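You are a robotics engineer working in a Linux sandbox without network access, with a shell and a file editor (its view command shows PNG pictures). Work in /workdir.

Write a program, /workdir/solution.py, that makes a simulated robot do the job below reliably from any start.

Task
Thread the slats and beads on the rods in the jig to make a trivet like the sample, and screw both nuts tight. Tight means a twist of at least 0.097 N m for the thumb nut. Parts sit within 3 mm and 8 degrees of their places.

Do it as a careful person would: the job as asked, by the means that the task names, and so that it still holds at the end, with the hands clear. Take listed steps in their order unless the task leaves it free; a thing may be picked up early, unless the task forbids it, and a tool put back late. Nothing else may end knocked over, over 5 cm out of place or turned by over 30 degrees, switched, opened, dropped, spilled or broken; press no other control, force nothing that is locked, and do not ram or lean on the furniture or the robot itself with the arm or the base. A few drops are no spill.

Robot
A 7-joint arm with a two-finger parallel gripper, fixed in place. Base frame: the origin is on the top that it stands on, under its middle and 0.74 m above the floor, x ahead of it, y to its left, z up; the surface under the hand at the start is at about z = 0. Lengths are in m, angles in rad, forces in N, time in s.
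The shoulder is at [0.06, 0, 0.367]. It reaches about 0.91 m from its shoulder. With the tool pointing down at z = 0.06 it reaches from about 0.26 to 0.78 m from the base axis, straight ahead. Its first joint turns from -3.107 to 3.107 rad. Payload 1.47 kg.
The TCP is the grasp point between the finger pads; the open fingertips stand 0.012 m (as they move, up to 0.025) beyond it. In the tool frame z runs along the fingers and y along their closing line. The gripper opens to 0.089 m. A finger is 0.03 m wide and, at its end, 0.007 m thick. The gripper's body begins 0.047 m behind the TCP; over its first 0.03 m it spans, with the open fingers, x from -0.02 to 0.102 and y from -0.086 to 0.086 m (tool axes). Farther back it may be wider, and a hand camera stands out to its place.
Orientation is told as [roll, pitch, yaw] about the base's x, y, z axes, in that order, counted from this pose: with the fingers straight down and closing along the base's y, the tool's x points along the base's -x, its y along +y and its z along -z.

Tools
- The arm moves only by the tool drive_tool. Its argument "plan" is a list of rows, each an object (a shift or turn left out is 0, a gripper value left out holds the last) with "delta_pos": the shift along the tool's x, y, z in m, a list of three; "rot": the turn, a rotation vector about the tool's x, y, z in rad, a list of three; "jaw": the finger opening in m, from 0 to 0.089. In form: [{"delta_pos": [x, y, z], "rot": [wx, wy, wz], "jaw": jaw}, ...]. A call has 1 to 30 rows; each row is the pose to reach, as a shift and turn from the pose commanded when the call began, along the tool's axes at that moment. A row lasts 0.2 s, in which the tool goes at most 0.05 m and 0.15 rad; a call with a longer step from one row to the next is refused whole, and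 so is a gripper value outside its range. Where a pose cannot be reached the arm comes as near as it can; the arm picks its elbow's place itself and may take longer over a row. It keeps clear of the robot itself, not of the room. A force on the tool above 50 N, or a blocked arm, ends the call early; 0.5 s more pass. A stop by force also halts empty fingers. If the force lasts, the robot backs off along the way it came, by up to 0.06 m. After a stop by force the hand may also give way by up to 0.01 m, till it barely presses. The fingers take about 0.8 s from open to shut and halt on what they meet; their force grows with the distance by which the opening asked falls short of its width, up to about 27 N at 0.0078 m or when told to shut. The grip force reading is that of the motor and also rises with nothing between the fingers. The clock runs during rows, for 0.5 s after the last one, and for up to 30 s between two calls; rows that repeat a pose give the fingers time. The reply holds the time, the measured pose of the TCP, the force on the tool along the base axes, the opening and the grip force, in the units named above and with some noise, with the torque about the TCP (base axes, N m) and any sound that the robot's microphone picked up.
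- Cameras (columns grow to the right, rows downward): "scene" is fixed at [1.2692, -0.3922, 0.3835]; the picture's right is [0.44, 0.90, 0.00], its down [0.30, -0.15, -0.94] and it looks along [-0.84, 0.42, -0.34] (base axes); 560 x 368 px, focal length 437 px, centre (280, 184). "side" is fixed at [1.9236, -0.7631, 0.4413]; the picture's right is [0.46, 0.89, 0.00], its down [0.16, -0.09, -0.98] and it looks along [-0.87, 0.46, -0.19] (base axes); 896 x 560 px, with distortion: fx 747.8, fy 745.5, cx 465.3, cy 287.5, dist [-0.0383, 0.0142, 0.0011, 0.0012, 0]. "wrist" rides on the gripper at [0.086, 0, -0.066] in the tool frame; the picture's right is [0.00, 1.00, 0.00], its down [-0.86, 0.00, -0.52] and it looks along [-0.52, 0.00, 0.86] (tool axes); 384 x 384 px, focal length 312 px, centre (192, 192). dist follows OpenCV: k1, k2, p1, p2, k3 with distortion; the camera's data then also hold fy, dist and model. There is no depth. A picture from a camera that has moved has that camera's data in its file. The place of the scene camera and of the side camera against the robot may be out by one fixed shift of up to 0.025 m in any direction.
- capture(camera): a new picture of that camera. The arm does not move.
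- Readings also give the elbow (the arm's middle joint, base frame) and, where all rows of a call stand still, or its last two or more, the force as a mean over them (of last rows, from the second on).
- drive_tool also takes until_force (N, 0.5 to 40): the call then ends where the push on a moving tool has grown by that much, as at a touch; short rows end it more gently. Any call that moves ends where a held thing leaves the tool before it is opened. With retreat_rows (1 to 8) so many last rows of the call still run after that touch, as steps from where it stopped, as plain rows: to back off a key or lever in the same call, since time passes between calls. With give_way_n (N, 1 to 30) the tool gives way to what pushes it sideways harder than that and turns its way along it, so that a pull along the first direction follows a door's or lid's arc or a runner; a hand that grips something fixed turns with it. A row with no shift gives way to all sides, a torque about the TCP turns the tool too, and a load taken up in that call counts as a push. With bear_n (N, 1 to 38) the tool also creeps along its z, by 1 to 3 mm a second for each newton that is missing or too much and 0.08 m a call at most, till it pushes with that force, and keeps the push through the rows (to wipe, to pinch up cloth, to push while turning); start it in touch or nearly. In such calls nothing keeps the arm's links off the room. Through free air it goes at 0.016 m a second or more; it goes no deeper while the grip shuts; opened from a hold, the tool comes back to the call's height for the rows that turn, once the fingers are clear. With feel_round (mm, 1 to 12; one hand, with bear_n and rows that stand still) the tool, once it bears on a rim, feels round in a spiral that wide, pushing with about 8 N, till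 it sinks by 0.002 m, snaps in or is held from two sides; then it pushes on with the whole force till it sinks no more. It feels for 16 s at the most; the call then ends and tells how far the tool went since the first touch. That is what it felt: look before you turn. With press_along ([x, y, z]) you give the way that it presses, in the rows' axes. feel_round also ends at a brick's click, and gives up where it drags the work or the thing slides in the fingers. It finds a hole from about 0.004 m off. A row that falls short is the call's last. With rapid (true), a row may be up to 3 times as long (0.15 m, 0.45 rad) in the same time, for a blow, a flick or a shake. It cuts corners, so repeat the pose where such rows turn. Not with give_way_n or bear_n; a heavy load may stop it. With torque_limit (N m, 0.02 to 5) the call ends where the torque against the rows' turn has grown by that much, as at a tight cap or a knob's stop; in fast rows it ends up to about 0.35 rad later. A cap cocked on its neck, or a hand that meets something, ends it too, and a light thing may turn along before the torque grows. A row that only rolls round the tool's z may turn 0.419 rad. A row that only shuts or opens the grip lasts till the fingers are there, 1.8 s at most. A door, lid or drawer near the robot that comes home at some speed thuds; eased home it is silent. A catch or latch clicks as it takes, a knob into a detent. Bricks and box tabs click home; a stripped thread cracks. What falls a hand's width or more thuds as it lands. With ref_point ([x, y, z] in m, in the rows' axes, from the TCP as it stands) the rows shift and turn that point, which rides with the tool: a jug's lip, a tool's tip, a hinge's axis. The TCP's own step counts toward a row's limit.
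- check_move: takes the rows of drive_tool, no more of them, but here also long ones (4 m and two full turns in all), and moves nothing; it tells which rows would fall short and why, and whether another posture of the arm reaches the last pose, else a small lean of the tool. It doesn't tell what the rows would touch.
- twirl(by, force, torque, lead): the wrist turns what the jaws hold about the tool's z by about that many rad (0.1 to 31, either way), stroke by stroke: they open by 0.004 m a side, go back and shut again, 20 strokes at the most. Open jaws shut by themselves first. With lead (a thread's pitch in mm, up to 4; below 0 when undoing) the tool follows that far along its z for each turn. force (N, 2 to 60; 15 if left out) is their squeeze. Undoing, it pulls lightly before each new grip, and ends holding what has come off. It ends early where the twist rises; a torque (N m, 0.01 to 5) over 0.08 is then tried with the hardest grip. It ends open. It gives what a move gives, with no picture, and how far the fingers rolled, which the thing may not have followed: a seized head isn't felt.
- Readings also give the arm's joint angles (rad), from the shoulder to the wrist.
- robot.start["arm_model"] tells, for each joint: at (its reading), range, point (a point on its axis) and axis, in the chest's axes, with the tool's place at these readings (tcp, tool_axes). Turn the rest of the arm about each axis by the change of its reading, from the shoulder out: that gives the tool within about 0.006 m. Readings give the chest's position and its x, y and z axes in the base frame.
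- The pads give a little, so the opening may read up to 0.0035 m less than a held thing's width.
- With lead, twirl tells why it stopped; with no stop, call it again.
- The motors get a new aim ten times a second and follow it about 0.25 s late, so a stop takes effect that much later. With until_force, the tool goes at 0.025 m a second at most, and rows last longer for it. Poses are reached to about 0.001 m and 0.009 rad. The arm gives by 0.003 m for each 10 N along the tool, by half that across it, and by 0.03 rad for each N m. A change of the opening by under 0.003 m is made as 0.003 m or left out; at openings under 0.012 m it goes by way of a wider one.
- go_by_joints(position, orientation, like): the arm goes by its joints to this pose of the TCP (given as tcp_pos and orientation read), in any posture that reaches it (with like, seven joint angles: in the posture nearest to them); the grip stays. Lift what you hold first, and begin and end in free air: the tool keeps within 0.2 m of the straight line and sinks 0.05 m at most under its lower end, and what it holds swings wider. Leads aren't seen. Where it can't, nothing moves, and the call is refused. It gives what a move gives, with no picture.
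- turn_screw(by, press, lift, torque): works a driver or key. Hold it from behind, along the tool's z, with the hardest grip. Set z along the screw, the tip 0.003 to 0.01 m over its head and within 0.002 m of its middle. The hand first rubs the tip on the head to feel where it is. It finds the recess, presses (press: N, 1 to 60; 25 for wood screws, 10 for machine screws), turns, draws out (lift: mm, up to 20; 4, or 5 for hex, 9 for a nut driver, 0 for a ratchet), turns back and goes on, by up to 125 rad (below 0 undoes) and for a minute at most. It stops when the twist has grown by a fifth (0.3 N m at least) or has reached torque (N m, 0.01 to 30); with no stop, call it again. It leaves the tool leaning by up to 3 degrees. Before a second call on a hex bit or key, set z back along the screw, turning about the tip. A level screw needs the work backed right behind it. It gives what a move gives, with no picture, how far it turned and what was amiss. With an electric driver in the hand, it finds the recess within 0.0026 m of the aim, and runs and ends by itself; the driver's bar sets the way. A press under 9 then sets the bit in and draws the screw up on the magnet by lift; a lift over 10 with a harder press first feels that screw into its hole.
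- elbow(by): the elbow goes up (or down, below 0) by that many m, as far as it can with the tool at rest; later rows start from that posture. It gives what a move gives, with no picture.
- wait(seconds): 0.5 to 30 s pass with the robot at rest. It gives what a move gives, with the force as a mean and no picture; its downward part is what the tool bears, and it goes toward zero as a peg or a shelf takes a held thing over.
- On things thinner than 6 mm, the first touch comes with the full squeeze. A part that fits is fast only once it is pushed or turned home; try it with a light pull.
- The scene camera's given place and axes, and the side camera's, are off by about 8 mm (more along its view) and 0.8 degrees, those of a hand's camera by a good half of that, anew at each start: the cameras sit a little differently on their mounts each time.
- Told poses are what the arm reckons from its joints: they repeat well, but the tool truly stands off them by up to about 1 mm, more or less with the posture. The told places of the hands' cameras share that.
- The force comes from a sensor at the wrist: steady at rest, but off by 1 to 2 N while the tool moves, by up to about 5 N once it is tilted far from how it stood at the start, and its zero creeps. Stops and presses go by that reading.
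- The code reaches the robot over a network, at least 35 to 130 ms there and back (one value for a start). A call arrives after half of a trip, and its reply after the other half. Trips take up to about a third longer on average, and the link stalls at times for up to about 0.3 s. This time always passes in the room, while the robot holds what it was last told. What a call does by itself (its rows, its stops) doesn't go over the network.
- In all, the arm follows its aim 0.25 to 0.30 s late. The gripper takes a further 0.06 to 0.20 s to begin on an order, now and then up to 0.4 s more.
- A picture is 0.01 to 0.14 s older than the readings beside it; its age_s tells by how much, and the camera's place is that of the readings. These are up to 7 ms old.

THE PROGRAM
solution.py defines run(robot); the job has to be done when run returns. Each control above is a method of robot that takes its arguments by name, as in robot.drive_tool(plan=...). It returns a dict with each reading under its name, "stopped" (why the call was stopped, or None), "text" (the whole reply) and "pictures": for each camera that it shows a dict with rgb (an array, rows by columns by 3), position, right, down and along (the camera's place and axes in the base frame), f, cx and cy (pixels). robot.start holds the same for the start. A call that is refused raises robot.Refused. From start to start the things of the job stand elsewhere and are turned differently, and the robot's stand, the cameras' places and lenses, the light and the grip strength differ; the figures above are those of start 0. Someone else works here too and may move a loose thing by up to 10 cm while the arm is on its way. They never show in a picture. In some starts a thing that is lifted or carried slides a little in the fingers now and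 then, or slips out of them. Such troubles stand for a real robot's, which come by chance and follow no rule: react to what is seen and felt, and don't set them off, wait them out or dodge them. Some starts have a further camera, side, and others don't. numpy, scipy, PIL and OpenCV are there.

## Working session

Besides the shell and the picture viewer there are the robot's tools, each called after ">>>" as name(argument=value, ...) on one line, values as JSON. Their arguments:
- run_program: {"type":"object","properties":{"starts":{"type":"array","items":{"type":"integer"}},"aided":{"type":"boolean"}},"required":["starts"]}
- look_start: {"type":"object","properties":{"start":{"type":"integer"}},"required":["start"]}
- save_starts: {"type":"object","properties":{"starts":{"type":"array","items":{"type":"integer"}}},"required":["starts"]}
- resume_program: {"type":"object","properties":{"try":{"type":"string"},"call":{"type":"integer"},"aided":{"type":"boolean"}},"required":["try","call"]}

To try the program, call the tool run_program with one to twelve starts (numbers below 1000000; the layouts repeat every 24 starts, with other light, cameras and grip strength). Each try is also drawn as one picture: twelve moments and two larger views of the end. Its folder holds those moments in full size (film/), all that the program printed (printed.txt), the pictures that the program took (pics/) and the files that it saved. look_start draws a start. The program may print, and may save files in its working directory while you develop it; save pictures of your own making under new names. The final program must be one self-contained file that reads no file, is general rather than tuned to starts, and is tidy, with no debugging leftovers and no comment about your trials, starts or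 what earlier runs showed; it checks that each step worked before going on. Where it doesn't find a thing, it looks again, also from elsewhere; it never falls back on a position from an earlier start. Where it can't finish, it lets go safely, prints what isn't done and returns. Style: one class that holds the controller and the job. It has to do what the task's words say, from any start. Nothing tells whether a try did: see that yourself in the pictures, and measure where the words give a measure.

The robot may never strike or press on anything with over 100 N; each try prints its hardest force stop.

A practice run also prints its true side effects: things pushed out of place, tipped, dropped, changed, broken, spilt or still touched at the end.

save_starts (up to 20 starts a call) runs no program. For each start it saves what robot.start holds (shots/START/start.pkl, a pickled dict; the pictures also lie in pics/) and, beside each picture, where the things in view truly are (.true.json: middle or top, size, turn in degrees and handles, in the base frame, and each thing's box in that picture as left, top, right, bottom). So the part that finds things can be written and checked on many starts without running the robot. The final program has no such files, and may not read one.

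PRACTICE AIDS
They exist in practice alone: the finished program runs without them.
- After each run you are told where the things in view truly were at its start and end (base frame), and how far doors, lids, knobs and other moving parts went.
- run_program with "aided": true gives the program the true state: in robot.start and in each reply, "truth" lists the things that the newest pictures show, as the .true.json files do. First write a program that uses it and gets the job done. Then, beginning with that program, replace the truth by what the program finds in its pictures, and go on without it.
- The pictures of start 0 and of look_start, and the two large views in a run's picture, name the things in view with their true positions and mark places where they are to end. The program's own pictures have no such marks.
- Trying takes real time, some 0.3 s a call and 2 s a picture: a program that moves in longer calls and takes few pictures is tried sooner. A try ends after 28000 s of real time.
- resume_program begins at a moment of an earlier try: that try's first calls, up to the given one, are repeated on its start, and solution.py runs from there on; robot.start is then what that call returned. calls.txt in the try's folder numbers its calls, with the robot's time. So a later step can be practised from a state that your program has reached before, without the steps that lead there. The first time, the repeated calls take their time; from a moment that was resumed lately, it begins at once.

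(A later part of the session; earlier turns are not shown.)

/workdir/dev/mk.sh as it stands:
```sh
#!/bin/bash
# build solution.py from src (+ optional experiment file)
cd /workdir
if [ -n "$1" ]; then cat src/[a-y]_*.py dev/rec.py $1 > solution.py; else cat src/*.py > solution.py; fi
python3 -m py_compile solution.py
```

```bash
cd /workdir && for s in 204 207 210; do echo == $s; grep -v "^      \(bead\|pale\|dark\)" runs/041_start$s/notes.txt | grep "nut\|===\|put_down\|stopped" | grep -v grip_for | cut -c1-190; done
```

```text
== 204
      nut[ 449.7 -376.     8.6] y0 t0 m0.87 h0.00 v11
      nut[ 253.8 -308.8    8.6] y0 t0 m0.91 h0.00 v8
 #70 measure(nut[ 449.9 -375.8    8.6] y0 t0 m0.95 h0.00 v11, [namespace(p=array([ 0.42824233, -0.4110) -> True TRUE black bead [ 406. -399.    6.] y161 t0 
#74 pick(nut[ 449.9 -375.8    8.6] y0 t0 m0.95 h0.00 v11) -> True gap 14.0 held nut[-9.3  0.  19.6] y0 t0 m0.95 h0.00 v11 
    #76 drive stopped at [ 408.7 -495.4   27.8] aim [ 408.78 -494.94   22.64] F [-0.3 -0.5  1. ] stopped in row 17: the force on the tool changed by as much as was asked; the commanded po
#78 put_down() -> None  
      nut[ 253.8 -309.     8.6] y0 t0 m0.90 h0.00 v4
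      nut[ 415.5 -499.4    7.5] y158 t90 m0.91 h0.17 v3
 #117 measure(nut[ 416.3 -499.3    7.5] y157 t90 m0.86 h1.12 v3, [3]) -> True TRUE black bead [ 441. -438.    6.] y-172 t0 
#121 pick(nut[ 416.3 -499.3    7.5] y157 t90 m0.86 h1.12 v3) -> True gap 14.0 held nut[-9.4  0.  19.8] y-180 t90 m0.86 h1.12 v3 
    #123 drive stopped at [ 335.8 -351.5   27.6] aim [ 335.64 -351.64   20.46] F [ 0.8 -0.5  0.9] stopped in row 16: the force on the tool changed by as much as was asked; the commanded po
#125 put_down() -> None  
      nut[ 339.8 -326.7    7.5] y-111 t90 m0.93 h0.48 v4
      nut[ 253.8 -308.9    8.6] y0 t0 m0.90 h0.00 v4
 #164 measure(nut[ 339.8 -326.1    7.5] y-115 t90 m0.89 h1.25 v4, [3]) -> True TRUE black bead [ 390. -282.    6.] y53 t0 
#168 pick(nut[ 339.8 -326.1    7.5] y-115 t90 m0.89 h1.25 v4) -> True gap 14.0 held nut[-9.3  0.  20.2] y-180 t90 m0.89 h1.25 v4 
    #170 drive stopped at [ 409.7 -507.4   27.6] aim [ 409.58 -507.5    20.6 ] F [ 0.4 -0.3  0.6] stopped in row 17: the force on the tool changed by as much as was asked; the commanded po
#172 put_down() -> None  
      nut[ 253.8 -308.9    8.6] y0 t0 m0.90 h0.00 v3
      nut[ 431.5 -490.9    7.5] y-144 t90 m0.87 h0.00 v2
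 #211 measure(nut[ 431.3 -490.3    7.5] y-139 t90 m0.86 h1.27 v2, [3]) -> True TRUE black bead [ 441. -438.    6.] y-172 t0 
#215 pick(nut[ 431.3 -490.3    7.5] y-139 t90 m0.86 h1.27 v2) -> True gap 14.0 held nut[-9.5  0.  19.6] y180 t90 m0.86 h1.27 v2 
    #217 drive stopped at [ 310.5 -327.6   27.7] aim [ 310.49 -327.73   20.44] F [ 0.5 -0.4  1.7] stopped in row 17: the force on the tool changed by as much as was asked; the commanded po
#219 put_down() -> None  
      nut[ 331.2 -309.9    7.5] y-141 t90 m0.86 h0.69 v4
      nut[ 253.9 -308.9    8.6] y0 t0 m0.87 h0.00 v4
=== INVERTED NOW
 #258 measure(nut[ 330.3 -310.8    7.5] y-141 t90 m0.92 h0.00 v4, [3]) -> True TRUE thumb nut [ 254. -309.    9.] y-40 t0 
#262 pick(nut[ 330.3 -310.8    7.5] y-141 t90 m0.92 h0.00 v4) -> True gap 14.0 held nut[-9.6  0.  19.8] y-0 t90 m0.92 h0.00 v4 
    #265 drive stopped at [ 409.1 -495.4   30.4] aim [ 408.77 -494.94   23.44] F [-0.6 -0.4  1.3] stopped in row 17: the force on the tool changed by as much as was asked; the commanded po
#267 put_down() -> None  
      nut[ 253.8 -309.     8.6] y0 t0 m0.90 h0.00 v4
      nut[ 413.1 -497.6    8.6] y0 t0 m0.92 h0.00 v2
 #306 measure(nut[ 413.8 -497.3    8.6] y0 t0 m0.94 h0.00 v2, [3]) -> True TRUE black bead [ 441. -438.    6.] y-172 t0 
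#310 pick(nut[ 413.8 -497.3    8.6] y0 t0 m0.94 h0.00 v2) -> True gap 14.9 held nut[-0.1  0.  19.5] y90 t0 m0.94 h0.00 v2 
    #312 drive stopped at [ 340.2 -340.1   28.4] aim [ 340.12 -340.08   22.1 ] F [-0.1 -0.2  0.7] stopped in row 17: the force on the tool changed by as much as was asked; the commanded po
#314 put_down() -> None  
== 207
      nut[  98.1 -195.2    7.5] y-128 t90 m0.68 h0.30 v8
      nut[ 462.7 -202.6    8.6] y0 t0 m0.87 h0.00 v7
 #71 measure(nut[  96.4 -192.5    8.6] y0 t0 m0.90 h0.00 v8, [3]) -> True TRUE thumb nut [  96. -192.    9.] y-75 t0 
 #83 measure(nut[  96.3 -192.3    8.6] y0 t0 m0.90 h0.00 v8, [3]) -> True TRUE thumb nut [  96. -192.    9.] y-75 t0 
    #86 drive stopped at [  96.7 -186.5   45. ] aim [  96.27 -186.77   39.83] F [-0.2  0.   0.6] stopped in row 12: the force on the tool changed by as much as was asked; the commanded po
#87 pick(nut[  96.3 -192.3    8.6] y0 t0 m0.90 h0.00 v8) -> False gap 0.0 held None 
      nut[  74.2 -192.3    7.5] y172 t90 m0.90 h0.60 v3
      nut[ 462.8 -203.     8.6] y0 t0 m0.85 h0.00 v2
 #128 measure(nut[  74.6 -191.9    7.5] y173 t90 m0.92 h1.32 v3, [3]) -> True TRUE thumb nut [  74. -192.    7.] y-97 t90 
 #139 measure(nut[  74.9 -191.9    7.5] y173 t90 m0.85 h1.69 v3, [3]) -> True TRUE thumb nut [  74. -192.    7.] y-97 t90 
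#147 pick(nut[  74.9 -191.9    7.5] y173 t90 m0.85 h1.69 v3) -> True gap 13.9 held nut[ 7.5  0.  21.6] y168 t70 m0.85 h1.69 v3 
    #150 drive stopped at [ 226.3 -477.5   25.4] aim [ 225.96 -477.57    6.91] F [0.  0.1 0.4] stopped in row 11: the force on the tool changed by as much as was asked; the commanded po
#152 put_down() -> None  
      nut[ 462.8 -202.9    8.6] y0 t0 m0.88 h0.00 v3
      nut[ 240.5 -463.3    6.3] y-90 t0 m0.84 h0.95 v3
=== INVERTED NOW
 #195 measure(nut[ 240.4 -462.7    6.3] y-90 t0 m0.85 h1.69 v3, [3]) -> True TRUE thumb nut [ 240. -463.    9.] y-54 t180 
#200 pick(nut[ 240.4 -462.7    6.3] y-90 t0 m0.85 h1.69 v3) -> True gap 13.9 held nut[-9.4  0.  21.9] y45 t0 m0.85 h1.69 v3 
    #202 drive stopped at [ 507.9 -253.1   27.8] aim [ 507.58 -252.98   21.44] F [0.  0.  0.6] stopped in row 17: the force on the tool changed by as much as was asked; the commanded po
#204 put_down() -> None  
      nut[ 462.6 -203.     8.6] y0 t0 m0.88 h0.00 v3
      nut[ 510.7 -256.2    7.5] y-28 t90 m0.83 h0.00 v2
 #243 measure(nut[ 511.7 -255.7    7.5] y-28 t90 m0.71 h0.00 v2, [3]) -> True TRUE thumb nut [ 510. -255.    7.] y60 t90 
#247 pick(nut[ 511.7 -255.7    7.5] y-28 t90 m0.71 h0.00 v2) -> True gap 13.9 held nut[-9.7  0.  20.1] y-0 t90 m0.71 h0.00 v2 
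    #249 drive stopped at [ 569.  -254.1   31.5] aim [ 568.79 -254.39   23.68] F [-0.1  0.1  0.4] stopped in row 17: the force on the tool changed by as much as was asked; the commanded po
#251 put_down() -> None  
      nut[ 573.6 -256.9    8.6] y0 t0 m0.81 h0.00 v3
      nut[ 462.2 -202.2    8.6] y0 t0 m0.82 h0.00 v3
 #290 measure(nut[ 573.6 -256.1    8.6] y0 t0 m0.89 h0.00 v3, [3]) -> True TRUE thumb nut [ 573. -256.    9.] y130 t0 
#294 pick(nut[ 573.6 -256.1    8.6] y0 t0 m0.89 h0.00 v3) -> True gap 13.9 held nut[-0.3  0.  19.8] y0 t0 m0.89 h0.00 v3 
    #296 drive stopped at [ 520.7 -220.2   28.3] aim [ 520.25 -220.12   22.4 ] F [-0.2 -0.2  0.7] stopped in row 18: the force on the tool changed by as much as was asked; the commanded po
#298 put_down() -> None  
== 210
      nut[191.4 -76.   20.6] y0 t0 m0.92 h0.00 v9
      nut[ 266.3 -256.9    7.5] y-42 t90 m0.75 h0.00 v6
 #69 measure(nut[ 263.2 -256.1    7.5] y107 t90 m0.80 h0.00 v6, [3]) -> True TRUE black bead [ 299. -259.    6.] y81 t0 
 #81 measure(nut[ 264.6 -256.4    7.5] y107 t90 m0.89 h1.09 v6, [3]) -> True TRUE black bead [ 299. -259.    6.] y81 t0 
#85 pick(nut[ 264.6 -256.4    7.5] y107 t90 m0.89 h1.09 v6) -> True gap 14.1 held nut[-9.9  0.  20. ] y-180 t90 m0.89 h1.09 v6 
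    #87 drive stopped at [ 429.8 -253.3   27.7] aim [ 429.8  -253.02   21.06] F [0.4 1.4 0.7] stopped in row 17: the force on the tool changed by as much as was asked; the commanded po
#89 put_down() -> None  
      nut[191.7 -76.   20.6] y0 t0 m0.87 h0.00 v4
      nut[ 450.  -268.1    7.5] y137 t90 m0.78 h0.00 v2
 #125 measure(nut[ 450.5 -268.1    7.5] y138 t90 m0.90 h1.21 v2, [3]) -> True TRUE black bead [ 412. -183.    6.] y-121 t0 
#129 pick(nut[ 450.5 -268.1    7.5] y138 t90 m0.90 h1.21 v2) -> True gap 13.5 held nut[-9.6  0.  19.7] y-180 t90 m0.90 h1.21 v2 
    #131 drive stopped at [ 509.7 -254.2   27.4] aim [ 509.33 -253.97   20.56] F [0.9 0.4 1. ] stopped in row 17: the force on the tool changed by as much as was asked; the commanded po
#133 put_down() -> None  
      nut[191.7 -75.8  20.6] y0 t0 m0.87 h0.00 v4
      nut[ 532.5 -267.4    7.5] y136 t90 m0.80 h0.00 v3
 #169 measure(nut[ 532.4 -268.2    7.5] y143 t90 m0.89 h1.10 v3, [3]) -> True TRUE pale slat [ 531. -180.    8.] y-2 t0 
#173 pick(nut[ 532.4 -268.2    7.5] y143 t90 m0.89 h1.10 v3) -> True gap 14.1 held nut[-9.3  0.  19.5] y180 t90 m0.89 h1.10 v3 
    #175 drive stopped at [ 449.6 -253.8   27.3] aim [ 449.73 -253.33   20.22] F [0.3 1.  0.9] stopped in row 17: the force on the tool changed by as much as was asked; the commanded po
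#177 put_down() -> None  
      nut[191.7 -75.9  20.6] y0 t0 m0.87 h0.00 v4
      nut[ 470.3 -268.1    7.5] y142 t90 m0.75 h0.50 v3
 #213 measure(nut[ 470.9 -268.7    7.5] y142 t90 m0.88 h1.10 v3, [3]) -> True TRUE pale slat [ 531. -180.    8.] y-2 t0 
#217 pick(nut[ 470.9 -268.7    7.5] y142 t90 m0.88 h1.10 v3) -> True gap 14.1 held nut[-10.4   0.   20.2] y180 t90 m0.88 h1.10 v3 
    #220 drive stopped at [ 608.8 -261.3   28.8] aim [ 607.74 -261.09   21.51] F [0.8 1.2 0.1] stopped in row 17: the force on the tool changed by as much as was asked; the commanded po
#222 put_down() -> None  
      nut[191.5 -76.1  20.6] y0 t0 m0.86 h0.00 v4
      nut[ 635.9 -256.     7.5] y-175 t90 m0.73 h0.00 v3
=== INVERTED NOW
 #258 measure(nut[ 634.6 -257.7    7.5] y-172 t90 m0.80 h0.00 v3, [3]) -> True TRUE pale slat [ 724. -200.   18.] y56 t0 
#262 pick(nut[ 634.6 -257.7    7.5] y-172 t90 m0.80 h0.00 v3) -> True gap 14.1 held nut[-9.2  0.  20. ] y0 t90 m0.80 h0.00 v3 
    #264 drive stopped at [ 529.  -253.8   30.1] aim [ 528.84 -253.96   23.18] F [0.4 0.9 0.2] stopped in row 17: the force on the tool changed by as much as was asked; the commanded po
#266 put_down() -> None  
      nut[191.6 -75.9  20.6] y0 t0 m0.88 h0.00 v4
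      nut[ 533.4 -255.6    8.6] y0 t0 m0.80 h0.00 v3
 #302 measure(nut[ 533.6 -255.3    8.6] y0 t0 m0.87 h0.00 v3, [3]) -> True TRUE pale slat [ 531. -180.    8.] y-2 t0 
#306 pick(nut[ 533.6 -255.3    8.6] y0 t0 m0.87 h0.00 v3) -> True gap 14.1 held nut[-0.2  0.  19.3] y-180 t0 m0.87 h0.00 v3 
    #308 drive stopped at [ 601.1 -260.9   28. ] aim [ 600.24 -260.11   21.9 ] F [-0.4  0.4  0.2] stopped in row 18: the force on the tool changed by as much as was asked; the commanded po
#310 put_down() -> None  
```

```bash
cd /workdir && dev/mk.sh && awk 'length>120{print FILENAME": "FNR": "length}' solution.py; python3 -m pyflakes solution.py 2>/dev/null; grep -n "note(\|pickle\|open(\|truth" solution.py; cp solution.py /tmp/final_v5.py; diff /tmp/final_v4.py solution.py; md5sum solution.py
```

```text
61a62
> NUT_HEAD = 0.0063  # the middle of a nut that stands on its head is this high
424a426,430
>     def footing(self, part):
>         """Height of what a part rests on."""
>         on_head = part.kind == "nut" and part.R[2, 2] < -0.7
>         return part.c[2] - NUT_HEAD if on_head else self.surface(part)[:, 2].min()
> 
571c577
<         """How clearly the views show holes where the part should have them."""
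---
>         """How clearly the views show holes where the part should have them; a nut's must be dark."""
580c586,587
<                 contrasts.append(2 * np.median(norm(inside - np.median(around, 0))) / 3 ** 0.5)
---
>                 step = np.median(around, 0) - inside
>                 contrasts.append(2 * np.median(step.mean(-1) if part.kind == "nut" else norm(step) / 3 ** 0.5))
588c595
<         part.upright = abs(part.R[2, 2]) > 0.7
---
>         part.upright = (part.R[2, 2] if part.kind == "nut" else abs(part.R[2, 2])) > 0.7
594c601
<         rises = np.array(supports) - self.surface(part)[:, 2].min()
---
>         rises = np.array(supports) - self.footing(part)
600c607
<         supports = (0, BOARD_TOP, JIG[2], self.deck)
---
>         supports, nut = (0, BOARD_TOP, JIG[2], self.deck), part.kind == "nut"
602c609,612
<         for yaw in np.arange(12 if part.kind == "nut" else 6) * np.pi / 6:
---
>         if nut:
>             on_head = self.fit(Record(**{**vars(part), "R": turn([np.pi, 0, 0])}), views, [0.01, 0.01, 0.01, 0, 0, 0])
>             fits.append(self.fit(self.rested(on_head, on_head.R, supports), views, [0.01, 0.01, 0, 0, 0, 0]))
>         for yaw in np.arange(12 if nut else 6) * np.pi / 6:
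607c617,619
<         return max(fits, key=lambda fit: fit.match + 0.4 * min(fit.holes, 0.7) * (part.kind == "bead"))
---
>         if nut:
>             return max(fits, key=lambda fit: fit.match + (min(fit.holes, 0.7) - 0.5) * (fit.R[2, 2] < -0.7))
>         return max(fits, key=lambda fit: fit.match + 0.4 * min(fit.holes, 0.7))
838a851,852
>                 if part.kind == "nut" and not self.brassy(part.c, part.views):
>                     continue
865a880,884
>     def brassy(self, place, views):
>         """Whether the views show a nut's colour at a place."""
>         hues = [probe(view.hue, self.project(view, place + 0.004 * CIRCLE)[None]) for view in views]
>         return bool(hues) and np.median(hues) > self.wood_hue + 0.1
> 
873c892,893
<                     and not any(self.overlap(fit, other) for other in self.loose)]
---
>                     and not any(self.overlap(fit, other) for other in self.loose)
>                     and (kind == "bead" or self.brassy(fit.c, views))]
877c897
<                         and abs(self.surface(part)[:, 2].min() - places[0, 2]) < 0.001):
---
>                         and abs(self.footing(part) - places[0, 2]) < 0.001):
912c932
<         if self.searches > 14:
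---
>         if self.searches > 20:
1067,1068c1087,1089
<         azimuth, bottom = bearing(part.c - SHOULDER), self.surface(part)[:, 2].min()
<         tips = bottom + (0.0065 if bottom > 0.006 else 0.0035) - 0.001 * (not part.upright)
---
>         azimuth, bottom = bearing(part.c - SHOULDER), self.footing(part)
>         lying = abs(part.R[2, 2]) < 0.7
>         tips = bottom + (0.0065 if bottom > 0.006 else 0.0035) - 0.001 * lying
1070c1091
<         if not part.upright:
---
>         if lying:
1076c1097
<             for x, extra in product((0, -0.0095, 0.0095), (0, 0.004 if part.upright else 0.002)):
---
>             for x, extra in product((0, -0.0095, 0.0095), (0, 0.002 if lying else 0.004)):
1082,1084c1103,1104
<                 if part.upright:
<                     cost += 2 * (x != 0)
<                 else:
---
>                 cost += 2 * (x != 0) if part.upright else 8 * (x >= 0)
>                 if lying:
1086c1106
<                     cost += min(100 * (1 - abs(aligned)), 15) + 8 * (x >= 0) + 8 * (part.kind == "nut" and aligned < 0)
---
>                     cost += min(100 * (1 - abs(aligned)), 15) + 8 * (part.kind == "nut" and aligned < 0)
1283c1303
<         """Tool axes, at heading zero, for setting the held part down, and if it then tips upright."""
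---
>         """Tool axes, at heading zero, for setting the held part down, and if it then tips over."""
1286c1306
<             aligned = abs(part.R[0, 2]) if part.kind == "bead" else part.R[0, 2]
---
>             aligned = abs(part.R[0, 2]) if part.kind == "bead" else max(part.R[0, 2], part.R[2, 2])
1295c1315
<         """Set the held part on a bare spot, standing it up if it was taken for that."""
---
>         """Set the held part on a bare spot, tipping it over if it was taken for that."""
1a77a1900a96c8410af72a9c5c997bdf  solution.py
```

>>> run_program(starts=[324,325,326,327,328,329,330,331,332,333,334,335])

```text
start 324: the program ran to its end; ended at 1333 s after 838 calls; force stops 0; side effects: none; picture: runs/042_start324/film.png
truly, at the start (base frame, m): black bead middle [0.406, -0.399, 0.006], turned 161.0 degrees; black bead middle [0.441, -0.438, 0.006], turned -172.0 degrees; pale slat middle [0.318, -0.408, 0.008], turned -35.0 degrees; black bead middle [0.259, 0.001, 0.006], turned -6.0 degrees; black bead middle [0.493, -0.235, 0.006], turned 147.0 degrees; dark slat middle [0.64, -0.268, 0.008], turned 127.0 degrees; black bead middle [0.43, -0.135, 0.006], turned -121.0 degrees; black bead middle [0.48, -0.46, 0.006], turned -81.0 degrees; pale slat middle [0.545, -0.574, 0.013], turned -23.0 degrees; black bead middle [0.32, -0.297, 0.006], turned 55.0 degrees; black bead middle [0.545, -0.406, 0.006], turned 174.0 degrees; dark slat middle [0.658, -0.475, 0.018], turned 115.0 degrees; black bead middle [0.393, -0.36, 0.006], turned -138.0 degrees; black bead middle [0.424, -0.088, 0.006], turned 152.0 degrees; pale slat middle [0.742, -0.254, 0.008], turned -45.0 degrees; thumb nut middle [0.254, -0.309, 0.009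], turned -40.0 degrees
truly, at the end (base frame, m): black bead middle [0.499, -0.318, 0.088], turned 166.0 degrees; black bead middle [0.431, -0.25, 0.116], turned -165.0 degrees; pale slat middle [0.465, -0.284, 0.047], turned -45.0 degrees; black bead middle [0.499, -0.318, 0.143], turned -55.0 degrees; dark slat middle [0.465, -0.284, 0.075], turned 135.0 degrees; black bead middle [0.431, -0.25, 0.061], turned -179.0 degrees; black bead middle [0.499, -0.318, 0.116], turned -74.0 degrees; pale slat middle [0.465, -0.284, 0.102], turned -45.0 degrees; black bead middle [0.431, -0.25, 0.088], turned 63.0 degrees; black bead middle [0.499, -0.318, 0.033], turned 135.0 degrees; dark slat middle [0.465, -0.284, 0.13], turned 135.0 degrees; black bead middle [0.499, -0.319, 0.061], turned -139.0 degrees; black bead middle [0.431, -0.251, 0.143], turned 112.0 degrees; pale slat middle [0.465, -0.284, 0.157], turned -45.0 degrees; thumb nut middle [0.499, -0.318, 0.173], turned -85.0 degrees; thumb nut middle [0.431, -0.25, 0.173], turned 63.0 degrees
A bead part did not get to its place on the stack.
A nut is tight, with a twist of 0.175 N m.
A nut is tight, with a twist of 0.182 N m.
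The trivet is built and both nuts are tight.

start 325: the program ran to its end; ended at 1406 s after 865 calls; force stops 0; side effects: none; picture: runs/042_start325/film.png
truly, at the start (base frame, m): black bead middle [0.231, -0.094, 0.018], turned 54.0 degrees; black bead middle [0.539, 0.062, 0.006], turned 98.0 degrees; pale slat middle [0.569, -0.181, 0.008], turned 153.0 degrees; black bead middle [0.423, 0.066, 0.006], turned -176.0 degrees; black bead middle [0.298, -0.202, 0.006], turned -72.0 degrees; dark slat middle [0.872, -0.132, 0.016], turned 158.0 degrees; black bead middle [0.335, 0.141, 0.006], turned -53.0 degrees; black bead middle [0.227, 0.144, 0.006], turned 156.0 degrees; pale slat middle [0.72, -0.063, 0.017], turned -4.0 degrees; black bead middle [0.397, -0.097, 0.006], turned -134.0 degrees; black bead middle [0.456, 0.051, 0.006], turned -28.0 degrees; dark slat middle [0.799, 0.212, 0.008], turned 58.0 degrees; black bead middle [0.343, -0.078, 0.018], turned -91.0 degrees; black bead middle [0.309, -0.068, 0.018], turned 117.0 degrees; pale slat middle [0.505, 0.172, 0.008], turned 134.0 degrees; thumb nut middle [0.466, -0.149, 0.009], turned -97.0 degrees
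truly, at the end (base frame, m): black bead middle [0.578, -0.023, 0.116], turned 78.0 degrees; black bead middle [0.578, -0.022, 0.033], turned 93.0 degrees; pale slat middle [0.53, -0.022, 0.102], turned 180.0 degrees; black bead middle [0.482, -0.022, 0.061], turned 159.0 degrees; black bead middle [0.482, -0.022, 0.143], turned -27.0 degrees; dark slat middle [0.53, -0.022, 0.075], turned 180.0 degrees; black bead middle [0.482, -0.022, 0.116], turned -74.0 degrees; black bead middle [0.578, -0.023, 0.143], turned 111.0 degrees; pale slat middle [0.529, -0.022, 0.047], turned 0.0 degrees; black bead middle [0.578, -0.022, 0.061], turned -105.0 degrees; black bead middle [0.482, -0.022, 0.033], turned 13.0 degrees; dark slat middle [0.53, -0.022, 0.13], turned 0.0 degrees; black bead middle [0.482, -0.022, 0.088], turned -62.0 degrees; black bead middle [0.578, -0.022, 0.088], turned 126.0 degrees; pale slat middle [0.53, -0.023, 0.157], turned 180.0 degrees; thumb nut middle [0.482, -0.022, 0.173], turned -168.0 degrees
A dark part could not be taken from where it was seen.
A nut is tight, with a twist of 0.165 N m.
A nut is tight, with a twist of 0.162 N m.
The trivet is built and both nuts are tight.

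start 326: the program ran to its end; ended at 1560 s after 988 calls; force stops 0; side effects: none; picture: runs/042_start326/film.png
truly, at the start (base frame, m): black bead middle [0.373, -0.022, 0.006], turned -173.0 degrees; black bead middle [0.355, -0.125, 0.006], turned -138.0 degrees; pale slat middle [0.676, -0.199, 0.008], turned 24.0 degrees; black bead middle [0.509, 0.091, 0.006], turned -68.0 degrees; black bead middle [0.423, 0.087, 0.006], turned 154.0 degrees; dark slat middle [0.736, -0.097, 0.008], turned -28.0 degrees; black bead middle [0.257, -0.225, 0.006], turned -176.0 degrees; black bead middle [0.485, -0.098, 0.006], turned -162.0 degrees; pale slat middle [0.646, 0.155, 0.008], turned 150.0 degrees; black bead middle [0.297, -0.084, 0.018], turned 139.0 degrees; black bead middle [0.54, -0.076, 0.006], turned -51.0 degrees; dark slat middle [0.821, 0.037, 0.018], turned -155.0 degrees; black bead middle [0.582, 0.071, 0.006], turned 134.0 degrees; black bead middle [0.396, -0.044, 0.006], turned -25.0 degrees; pale slat middle [0.774, 0.197, 0.008], turned -99.0 degrees; thumb nut middle [0.391, -0.13, 0.009], turned -113.0 degrees
truly, at the end (base frame, m): black bead middle [0.482, -0.022, 0.088], turned 161.0 degrees; black bead middle [0.578, -0.022, 0.116], turned -113.0 degrees; pale slat middle [0.53, -0.022, 0.102], turned 0.0 degrees; black bead middle [0.578, -0.023, 0.088], turned -46.0 degrees; black bead middle [0.483, -0.022, 0.116], turned 135.0 degrees; dark slat middle [0.53, -0.022, 0.075], turned -1.0 degrees; black bead middle [0.578, -0.023, 0.143], turned -123.0 degrees; black bead middle [0.482, -0.022, 0.061], turned -172.0 degrees; pale slat middle [0.53, -0.022, 0.047], turned -180.0 degrees; black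 bead middle [0.483, -0.022, 0.143], turned 157.0 degrees; black bead middle [0.482, -0.022, 0.033], turned 12.0 degrees; dark slat middle [0.531, -0.022, 0.13], turned 0.0 degrees; black bead middle [0.578, -0.022, 0.061], turned 90.0 degrees; pale slat middle [0.53, -0.023, 0.157], turned 0.0 degrees; thumb nut middle [0.482, -0.022, 0.173], turned -162.0 degrees; thumb nut middle [0.578, -0.022, 0.173], turned 48.0 degrees
A pale part has slipped out of the fingers.
A pale part did not get to its place on the stack.
A nut is tight, with a twist of 0.170 N m.
A nut part has slipped out of the fingers.
A nut did not get on its rod.
A nut is tight, with a twist of 0.177 N m.
The trivet is built and both nuts are tight.

start 327: the program ran to its end; ended at 1432 s after 914 calls; force stops 0; side effects: none; picture: runs/042_start327/film.png
truly, at the start (base frame, m): black bead middle [0.038, -0.231, 0.006], turned -81.0 degrees; black bead middle [0.055, -0.306, 0.006], turned -56.0 degrees; pale slat middle [0.342, -0.481, 0.008], turned -44.0 degrees; black bead middle [0.308, -0.525, 0.006], turned 147.0 degrees; black bead middle [0.439, -0.125, 0.006], turned 67.0 degrees; dark slat middle [0.337, -0.392, 0.008], turned -44.0 degrees; black bead middle [0.197, -0.408, 0.006], turned 3.0 degrees; black bead middle [0.194, -0.178, 0.018], turned 22.0 degrees; pale slat middle [0.47, -0.676, 0.014], turned -171.0 degrees; black bead middle [0.276, -0.061, 0.006], turned -76.0 degrees; black bead middle [0.263, -0.39, 0.006], turned 1.0 degrees; dark slat middle [0.543, -0.339, 0.008], turned 159.0 degrees; black bead middle [0.106, -0.318, 0.006], turned 115.0 degrees; black bead middle [0.43, -0.275, 0.006], turned 158.0 degrees; pale slat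 middle [0.701, -0.367, 0.008], turned 29.0 degrees; thumb nut middle [0.096, -0.192, 0.009], turned -75.0 degrees
truly, at the end (base frame, m): black bead middle [0.361, -0.321, 0.143], turned -22.0 degrees; black bead middle [0.428, -0.389, 0.116], turned -18.0 degrees; pale slat middle [0.395, -0.355, 0.047], turned -45.0 degrees; black bead middle [0.428, -0.389, 0.061], turned 158.0 degrees; black bead middle [0.361, -0.321, 0.088], turned 30.0 degrees; dark slat middle [0.395, -0.355, 0.075], turned -45.0 degrees; black bead middle [0.361, -0.321, 0.061], turned 51.0 degrees; black bead middle [0.428, -0.389, 0.143], turned 12.0 degrees; pale slat middle [0.394, -0.355, 0.157], turned 135.0 degrees; black bead middle [0.362, -0.321, 0.116], turned -112.0 degrees; black bead middle [0.428, -0.389, 0.033], turned 13.0 degrees; dark slat middle [0.395, -0.355, 0.13], turned 135.0 degrees; black bead middle [0.429, -0.389, 0.088], turned 170.0 degrees; black bead middle [0.361, -0.321, 0.033], turned 135.0 degrees; pale slat middle [0.395, -0.356, 0.102], turned -45.0 degrees; thumb nut middle [0.429, -0.389, 0.173], turned -172.0 degrees
A bead part could not be taken from where it was seen.
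A nut is tight, with a twist of 0.180 N m.
A nut is tight, with a twist of 0.138 N m.
The trivet is built and both nuts are tight.

start 328: the program ran to its end; ended at 1381 s after 870 calls; force stops 0; side effects: none; picture: runs/042_start328/film.png
truly, at the start (base frame, m): black bead middle [0.207, 0.102, 0.006], turned 138.0 degrees; black bead middle [0.643, 0.358, 0.006], turned -169.0 degrees; pale slat middle [0.376, 0.732, 0.008], turned 34.0 degrees; black bead middle [0.249, 0.372, 0.006], turned 13.0 degrees; black bead middle [0.261, 0.429, 0.006], turned 22.0 degrees; dark slat middle [0.696, 0.455, 0.008], turned -56.0 degrees; black bead middle [0.389, 0.085, 0.006], turned 163.0 degrees; black bead middle [0.198, 0.202, 0.018], turned 99.0 degrees; pale slat middle [0.551, 0.408, 0.008], turned 38.0 degrees; black bead middle [0.203, 0.392, 0.006], turned -155.0 degrees; black bead middle [0.37, 0.264, 0.006], turned 178.0 degrees; dark slat middle [0.457, 0.649, 0.008], turned -95.0 degrees; black bead middle [0.597, 0.321, 0.006], turned -78.0 degrees; black bead middle [0.146, 0.245, 0.006], turned -121.0 degrees; pale slat middle [0.31, 0.573, 0.008], turned -8.0 degrees; thumb nut middle [0.461, 0.248, 0.009], turned -92.0 degrees
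truly, at the end (base frame, m): black bead middle [0.46, 0.428, 0.143], turned 157.0 degrees; black bead middle [0.46, 0.429, 0.088], turned -173.0 degrees; pale slat middle [0.426, 0.395, 0.157], turned -135.0 degrees; black bead middle [0.46, 0.429, 0.033], turned -24.0 degrees; black bead middle [0.392, 0.361, 0.061], turned 7.0 degrees; dark slat middle [0.426, 0.395, 0.13], turned -135.0 degrees; black bead middle [0.392, 0.361, 0.143], turned -158.0 degrees; black bead middle [0.392, 0.361, 0.116], turned 111.0 degrees; pale slat middle [0.426, 0.395, 0.047], turned 45.0 degrees; black bead middle [0.392, 0.361, 0.088], turned 180.0 degrees; black bead middle [0.392, 0.361, 0.033], turned -170.0 degrees; dark slat middle [0.426, 0.395, 0.075], turned 45.0 degrees; black bead middle [0.46, 0.429, 0.061], turned -77.0 degrees; black bead middle [0.46, 0.428, 0.116], turned -85.0 degrees; pale slat middle [0.426, 0.395, 0.102], turned 45.0 degrees; thumb nut middle [0.392, 0.361, 0.173], turned -166.0 degrees
A nut is tight, with a twist of 0.168 N m.
A nut is tight, with a twist of 0.163 N m.
The trivet is built and both nuts are tight.

start 329: the program ran to its end; ended at 1306 s after 789 calls; force stops 0; side effects: none; picture: runs/042_start329/film.png
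truly, at the start (base frame, m): black bead middle [0.462, 0.002, 0.006], turned -22.0 degrees; black bead middle [0.396, 0.221, 0.006], turned -96.0 degrees; pale slat middle [0.888, -0.024, 0.015], turned 79.0 degrees; black bead middle [0.505, -0.026, 0.006], turned -12.0 degrees; black bead middle [0.692, -0.058, 0.006], turned -145.0 degrees; dark slat middle [0.709, 0.058, 0.009], turned -89.0 degrees; black bead middle [0.517, 0.142, 0.006], turned -79.0 degrees; black bead middle [0.519, 0.236, 0.006], turned -94.0 degrees; pale slat middle [0.756, -0.118, 0.008], turned 1.0 degrees; black bead middle [0.506, 0.01, 0.006], turned 46.0 degrees; black bead middle [0.531, 0.272, 0.006], turned 11.0 degrees; dark slat middle [0.826, 0.247, 0.008], turned -15.0 degrees; black bead middle [0.62, 0.155, 0.006], turned -34.0 degrees; black bead middle [0.496, -0.13, 0.006], turned 112.0 degrees; pale slat middle [0.749, 0.012, 0.008], turned -92.0 degrees; thumb nut middle [0.244, 0.053, 0.009], turned 177.0 degrees
truly, at the end (base frame, m): black bead middle [0.628, 0.078, 0.061], turned -22.0 degrees; black bead middle [0.628, 0.078, 0.116], turned -150.0 degrees; pale slat middle [0.58, 0.077, 0.157], turned -1.0 degrees; black bead middle [0.532, 0.078, 0.088], turned -27.0 degrees; black bead middle [0.628, 0.078, 0.088], turned -152.0 degrees; dark slat middle [0.58, 0.078, 0.075], turned 180.0 degrees; black bead middle [0.532, 0.078, 0.033], turned -162.0 degrees; black bead middle [0.533, 0.078, 0.116], turned -114.0 degrees; pale slat middle [0.581, 0.078, 0.102], turned 0.0 degrees; black bead middle [0.628, 0.078, 0.033], turned 45.0 degrees; black bead middle [0.533, 0.078, 0.143], turned -23.0 degrees; dark slat middle [0.581, 0.078, 0.13], turned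 0.0 degrees; black bead middle [0.533, 0.078, 0.061], turned -56.0 degrees; black bead middle [0.628, 0.078, 0.143], turned 124.0 degrees; pale slat middle [0.58, 0.078, 0.047], turned 180.0 degrees; thumb nut middle [0.628, 0.078, 0.173], turned 112.0 degrees
A nut is tight, with a twist of 0.170 N m.
A nut part has slipped out of the fingers.
A nut is tight, with a twist of 0.170 N m.
The trivet is built and both nuts are tight.

start 330: the program ran to its end; ended at 1391 s after 857 calls; force stops 0; side effects: none; picture: runs/042_start330/film.png
truly, at the start (base frame, m): black bead middle [0.201, -0.146, 0.018], turned 106.0 degrees; black bead middle [0.299, -0.259, 0.006], turned 81.0 degrees; pale slat middle [0.724, -0.2, 0.018], turned 56.0 degrees; black bead middle [0.277, 0.055, 0.006], turned 121.0 degrees; black bead middle [0.375, -0.059, 0.006], turned -84.0 degrees; dark slat middle [0.783, -0.048, 0.015], turned -139.0 degrees; black bead middle [0.412, 0.062, 0.006], turned 140.0 degrees; black bead middle [0.412, -0.183, 0.006], turned -121.0 degrees; pale slat middle [0.531, -0.18, 0.008], turned -2.0 degrees; black bead middle [0.339, 0.047, 0.006], turned 57.0 degrees; black bead middle [0.442, -0.134, 0.006], turned -77.0 degrees; dark slat middle [0.8, 0.122, 0.008], turned -152.0 degrees; black bead middle [0.197, -0.192, 0.018], turned -2.0 degrees; black bead middle [0.506, 0.095, 0.006], turned 28.0 degrees; pale slat middle [0.582, 0.108, 0.008], turned 121.0 degrees; thumb nut middle [0.192, -0.077, 0.021], turned 9.0 degrees
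truly, at the end (base frame, m): black bead middle [0.483, -0.072, 0.143], turned 157.0 degrees; black bead middle [0.578, -0.072, 0.116], turned 159.0 degrees; pale slat middle [0.53, -0.072, 0.102], turned -1.0 degrees; black bead middle [0.483, -0.072, 0.116], turned 112.0 degrees; black bead middle [0.578, -0.073, 0.033], turned -104.0 degrees; dark slat middle [0.53, -0.072, 0.075], turned 180.0 degrees; black bead middle [0.578, -0.073, 0.061], turned -174.0 degrees; black bead middle [0.482, -0.072, 0.061], turned -108.0 degrees; pale slat middle [0.53, -0.072, 0.047], turned 0.0 degrees; black bead middle [0.483, -0.072, 0.088], turned 41.0 degrees; black bead middle [0.482, -0.072, 0.033], turned 12.0 degrees; dark slat middle [0.531, -0.072, 0.13], turned 180.0 degrees; black bead middle [0.578, -0.073, 0.143], turned 67.0 degrees; black bead middle [0.578, -0.072, 0.088], turned 22.0 degrees; pale slat middle [0.53, -0.073, 0.157], turned 180.0 degrees; thumb nut middle [0.482, -0.072, 0.173], turned -58.0 degrees
A bead part has slipped out of the fingers.
A bead part did not get to its place on the stack.
A nut is tight, with a twist of 0.170 N m.
A nut is tight, with a twist of 0.163 N m.
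The trivet is built and both nuts are tight.

start 331: the program ran to its end; ended at 1225 s after 817 calls; force stops 0; side effects: none; picture: runs/042_start331/film.png
truly, at the start (base frame, m): black bead middle [0.324, 0.287, 0.006], turned 131.0 degrees; black bead middle [0.403, 0.122, 0.006], turned 154.0 degrees; pale slat middle [0.705, 0.438, 0.014], turned 15.0 degrees; black bead middle [0.519, 0.307, 0.006], turned -174.0 degrees; black bead middle [0.419, 0.255, 0.006], turned -136.0 degrees; dark slat middle [0.592, 0.358, 0.008], turned -18.0 degrees; black bead middle [0.318, 0.054, 0.006], turned 109.0 degrees; black bead middle [0.334, 0.516, 0.006], turned -145.0 degrees; pale slat middle [0.357, 0.599, 0.008], turned 163.0 degrees; black bead middle [0.452, 0.298, 0.006], turned 71.0 degrees; black bead middle [0.304, 0.446, 0.006], turned 118.0 degrees; dark slat middle [0.527, 0.536, 0.015], turned -160.0 degrees; black bead middle [0.297, 0.364, 0.006], turned 73.0 degrees; black bead middle [0.199, 0.391, 0.006], turned -132.0 degrees; pale slat middle [0.474, 0.684, 0.008], turned 0.0 degrees; thumb nut middle [0.461, 0.242, 0.009], turned 128.0 degrees
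truly, at the end (base frame, m): black bead middle [0.392, 0.361, 0.033], turned 178.0 degrees; black bead middle [0.392, 0.361, 0.143], turned 180.0 degrees; pale slat middle [0.426, 0.395, 0.102], turned 45.0 degrees; black bead middle [0.46, 0.429, 0.088], turned -155.0 degrees; black bead middle [0.46, 0.428, 0.061], turned -105.0 degrees; dark slat middle [0.426, 0.395, 0.13], turned 45.0 degrees; black bead middle [0.46, 0.428, 0.143], turned 147.0 degrees; black bead middle [0.392, 0.361, 0.116], turned -158.0 degrees; pale slat middle [0.426, 0.395, 0.047], turned -135.0 degrees; black bead middle [0.392, 0.361, 0.061], turned 73.0 degrees; black bead middle [0.392, 0.362, 0.088], turned 128.0 degrees; dark slat middle [0.426, 0.395, 0.075], turned -135.0 degrees; black bead middle [0.46, 0.429, 0.033], turned 100.0 degrees; black bead middle [0.46, 0.428, 0.116], turned -158.0 degrees; pale slat middle [0.426, 0.395, 0.157], turned 45.0 degrees; thumb nut middle [0.392, 0.361, 0.173], turned 80.0 degrees
A nut is tight, with a twist of 0.163 N m.
A nut is tight, with a twist of 0.163 N m.
The trivet is built and both nuts are tight.

start 332: the program ran to its end; ended at 1521 s after 961 calls; force stops 0; side effects: none; picture: runs/042_start332/film.png
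truly, at the start (base frame, m): black bead middle [0.328, -0.065, 0.018], turned 34.0 degrees; black bead middle [0.516, 0.143, 0.006], turned -109.0 degrees; pale slat middle [0.846, -0.071, 0.018], turned 8.0 degrees; black bead middle [0.494, -0.224, 0.006], turned 122.0 degrees; black bead middle [0.302, 0.051, 0.006], turned -107.0 degrees; dark slat middle [0.651, 0.08, 0.008], turned -16.0 degrees; black bead middle [0.633, -0.136, 0.006], turned 133.0 degrees; black bead middle [0.624, -0.2, 0.006], turned 36.0 degrees; pale slat middle [0.639, 0.234, 0.008], turned 148.0 degrees; black bead middle [0.491, 0.084, 0.006], turned 11.0 degrees; black bead middle [0.222, -0.173, 0.018], turned 23.0 degrees; dark slat middle [0.702, -0.05, 0.008], turned -98.0 degrees; black bead middle [0.53, 0.062, 0.006], turned 130.0 degrees; black bead middle [0.293, -0.057, 0.018], turned -107.0 degrees; pale slat middle [0.511, -0.119, 0.008], turned -170.0 degrees; thumb nut middle [0.191, -0.216, 0.009], turned -179.0 degrees
truly, at the end (base frame, m): black bead middle [0.578, -0.023, 0.061], turned 60.0 degrees; black bead middle [0.482, -0.022, 0.088], turned -105.0 degrees; pale slat middle [0.531, -0.022, 0.102], turned 0.0 degrees; black bead middle [0.482, -0.022, 0.143], turned 157.0 degrees; black bead middle [0.482, -0.022, 0.116], turned -113.0 degrees; dark slat middle [0.531, -0.022, 0.13], turned 0.0 degrees; black bead middle [0.483, -0.022, 0.061], turned 163.0 degrees; black bead middle [0.577, -0.022, 0.116], turned 66.0 degrees; pale slat middle [0.53, -0.023, 0.157], turned 180.0 degrees; black bead middle [0.578, -0.022, 0.033], turned 0.0 degrees; black bead middle [0.578, -0.023, 0.143], turned 67.0 degrees; dark slat middle [0.53, -0.022,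 0.075], turned 180.0 degrees; black bead middle [0.482, -0.022, 0.033], turned 77.0 degrees; black bead middle [0.578, -0.022, 0.088], turned -105.0 degrees; pale slat middle [0.53, -0.022, 0.047], turned 180.0 degrees; thumb nut middle [0.578, -0.022, 0.173], turned 148.0 degrees
A pale part has slipped out of the fingers.
A pale part did not get to its place on the stack.
A bead part did not get to its place on the stack.
A nut part has slipped out of the fingers.
A nut did not get on its rod.
A nut is tight, with a twist of 0.168 N m.
A nut is tight, with a twist of 0.182 N m.
The trivet is built and both nuts are tight.

start 333: the program ran to its end; ended at 1584 s after 1053 calls; force stops 0; side effects: none; picture: runs/042_start333/film.png
truly, at the start (base frame, m): black bead middle [0.287, -0.296, 0.006], turned 146.0 degrees; black bead middle [0.11, -0.501, 0.006], turned -49.0 degrees; pale slat middle [0.213, -0.52, 0.008], turned 85.0 degrees; black bead middle [0.187, -0.42, 0.006], turned -72.0 degrees; black bead middle [0.283, -0.244, 0.006], turned -98.0 degrees; dark slat middle [0.357, -0.51, 0.008], turned -144.0 degrees; black bead middle [0.347, -0.33, 0.006], turned -26.0 degrees; black bead middle [0.15, -0.058, 0.006], turned 5.0 degrees; pale slat middle [0.428, -0.274, 0.008], turned 21.0 degrees; black bead middle [0.127, -0.324, 0.018], turned -97.0 degrees; black bead middle [0.201, -0.087, 0.006], turned -125.0 degrees; dark slat middle [0.36, -0.673, 0.013], turned 152.0 degrees; black bead middle [0.058, -0.303, 0.018], turned 116.0 degrees; black bead middle [0.358, -0.236, 0.006], turned 95.0 degrees; pale slat middle [0.51, -0.427, 0.008], turned -45.0 degrees; thumb nut middle [0.148, -0.47, 0.009], turned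 -152.0 degrees
truly, at the end (base frame, m): black bead middle [0.255, -0.356, 0.033], turned 83.0 degrees; black bead middle [0.322, -0.424, 0.116], turned -13.0 degrees; pale slat middle [0.288, -0.39, 0.047], turned 135.0 degrees; black bead middle [0.255, -0.356, 0.061], turned -35.0 degrees; black bead middle [0.322, -0.425, 0.061], turned -100.0 degrees; dark slat middle [0.289, -0.391, 0.075], turned -45.0 degrees; black bead middle [0.322, -0.424, 0.033], turned 80.0 degrees; black bead middle [0.322, -0.424, 0.143], turned -32.0 degrees; pale slat middle [0.288, -0.39, 0.157], turned -45.0 degrees; black bead middle [0.254, -0.356, 0.088], turned -81.0 degrees; black bead middle [0.254, -0.356, 0.143], turned -139.0 degrees; dark slat middle [0.288, -0.39, 0.13], turned 135.0 degrees; black bead middle [0.255, -0.356, 0.116], turned 157.0 degrees; black bead middle [0.322, -0.424, 0.088], turned 85.0 degrees; pale slat middle [0.288, -0.391, 0.102], turned -45.0 degrees; thumb nut middle [0.322, -0.424, 0.173], turned -156.0 degrees
A nut is tight, with a twist of 0.130 N m.
A nut part has slipped out of the fingers.
A nut did not get on its rod.
A nut is tight, with a twist of 0.135 N m.
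The trivet is built and both nuts are tight.

start 334: the program ran to its end; ended at 2675 s after 1853 calls; force stops 0; side effects: tv base tipped; tv base was pushed out of place; picture: runs/042_start334/film.png
truly, at the start (base frame, m): black bead middle [0.528, 0.102, 0.006], turned -161.0 degrees; black bead middle [0.331, 0.023, 0.018], turned 119.0 degrees; pale slat middle [0.661, 0.128, 0.008], turned 14.0 degrees; black bead middle [0.344, 0.133, 0.006], turned -76.0 degrees; black bead middle [0.573, -0.078, 0.006], turned -45.0 degrees; dark slat middle [0.885, -0.106, 0.016], turned 137.0 degrees; black bead middle [0.389, 0.178, 0.006], turned -41.0 degrees; black bead middle [0.517, -0.046, 0.006], turned 36.0 degrees; pale slat middle [0.532, -0.144, 0.008], turned 160.0 degrees; black bead middle [0.338, -0.155, 0.006], turned 75.0 degrees; black bead middle [0.231, 0.025, 0.006], turned 145.0 degrees; dark slat middle [0.724, -0.104, 0.008], turned 79.0 degrees; black bead middle [0.232, -0.147, 0.006], turned -35.0 degrees; black bead middle [0.436, 0.122, 0.006], turned 17.0 degrees; pale slat middle [0.795, 0.255, 0.008], turned 103.0 degrees; thumb nut middle [0.249, -0.048, 0.009], turned 23.0 degrees
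truly, at the end (base frame, m): black bead middle [0.46, -0.109, 0.008], turned -104.0 degrees; black bead middle [0.463, -0.209, 0.009], turned -104.0 degrees; pale slat middle [0.435, -0.153, 0.008], turned 76.0 degrees; black bead middle [0.49, -0.215, 0.008], turned -104.0 degrees; black bead middle [0.433, -0.103, 0.008], turned 76.0 degrees; dark slat middle [0.515, -0.172, 0.008], turned -104.0 degrees; black bead middle [0.487, -0.116, 0.009], turned 76.0 degrees; black bead middle [0.41, -0.195, 0.008], turned 76.0 degrees; pale slat middle [0.488, -0.166, 0.008], turned -104.0 degrees; black bead middle [0.514, -0.123, 0.008], turned -104.0 degrees; black bead middle [0.517, -0.222, 0.008], turned -104.0 degrees; dark slat middle [0.462, -0.159, 0.008], turned 76.0 degrees; black bead middle [0.54, -0.129, 0.007], turned 76.0 degrees; black bead middle [0.437, -0.202, 0.008], turned 76.0 degrees; pale slat middle [0.542, -0.179, 0.008], turned 76.0 degrees; thumb nut middle [0.62, 0.027, 0.019], turned -89.0 degrees
A bead part could not be taken from where it was seen.
A nut is tight, with a twist of 0.160 N m.
A nut part has slipped out of the fingers.
A nut did not get on its rod.
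A nut part could not be taken from where it was seen.
A nut did not get on its rod.
Not finished: no nut part could be picked up. Still to be fitted: 1 x nut.

start 335: the program ran to its end; ended at 2705 s after 1896 calls; force stops 6, the hardest at 69 N; side effects: tv base tipped; tv base was pushed out of place; picture: runs/042_start335/film.png
truly, at the start (base frame, m): black bead middle [0.515, -0.157, 0.006], turned 100.0 degrees; black bead middle [0.282, -0.178, 0.006], turned -89.0 degrees; pale slat middle [0.795, -0.109, 0.015], turned -54.0 degrees; black bead middle [0.53, -0.091, 0.006], turned -161.0 degrees; black bead middle [0.573, 0.13, 0.006], turned -78.0 degrees; dark slat middle [0.677, -0.082, 0.008], turned 65.0 degrees; black bead middle [0.242, 0.205, 0.006], turned 87.0 degrees; black bead middle [0.188, 0.133, 0.006], turned 1.0 degrees; pale slat middle [0.868, 0.007, 0.017], turned 173.0 degrees; black bead middle [0.478, 0.183, 0.006], turned -139.0 degrees; black bead middle [0.407, 0.216, 0.006], turned -59.0 degrees; dark slat middle [0.585, 0.271, 0.008], turned 162.0 degrees; black bead middle [0.518, 0.124, 0.006], turned -165.0 degrees; black bead middle [0.147, 0.001, 0.006], turned 21.0 degrees; pale slat middle [0.765, 0.149, 0.008], turned -159.0 degrees; thumb nut middle [0.515, 0.201, 0.009], turned 98.0 degrees
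truly, at the end (base frame, m): black bead middle [0.537, 0.061, 0.031], turned 140.0 degrees; black bead middle [0.543, 0.034, 0.036], turned -9.0 degrees; pale slat middle [0.587, 0.059, 0.032], turned 13.0 degrees; black bead middle [0.531, 0.087, 0.024], turned -165.0 degrees; black bead middle [0.618, 0.135, 0.013], turned -126.0 degrees; dark slat middle [0.58, 0.085, 0.025], turned 13.0 degrees; black bead middle [0.636, 0.056, 0.032], turned 53.0 degrees; black bead middle [0.549, 0.008, 0.042], turned -8.0 degrees; pale slat middle [0.599, 0.006, 0.043], turned -167.0 degrees; black bead middle [0.624, 0.109, 0.019], turned -163.0 degrees; black bead middle [0.63, 0.083, 0.025], turned -45.0 degrees; dark slat middle [0.593, 0.032, 0.037], turned -167.0 degrees; black bead middle [0.524, 0.115, 0.018], turned -170.0 degrees; black bead middle [0.642, 0.03, 0.038], turned 21.0 degrees; pale slat middle [0.575, 0.112, 0.019], turned -168.0 degrees; thumb nut middle [0.482, 0.027, 0.021], turned 26.0 degrees
A pale part has slipped out of the fingers.
A nut did not get on its rod.
A nut part could not be taken from where it was seen.
A nut part could not be taken from where it was seen.
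A nut part could not be taken from where it was seen.
A nut did not get on its rod.
A nut part could not be taken from where it was seen.
A nut did not get on its rod.
A nut part could not be taken from where it was seen.
A nut part could not be taken from where it was seen.
A nut part could not be taken from where it was seen.
A nut part could not be taken from where it was seen.
A nut part could not be taken from where it was seen.
A nut part could not be taken from where it was seen.
A nut part could not be taken from where it was seen.
A nut part could not be taken from where it was seen.
A nut part could not be taken from where it was seen.
A nut part could not be taken from where it was seen.
A nut part could not be taken from where it was seen.
A nut part could not be taken from where it was seen.
Not finished: too many steps have gone wrong. Still to be fitted: 2 x nut.
```

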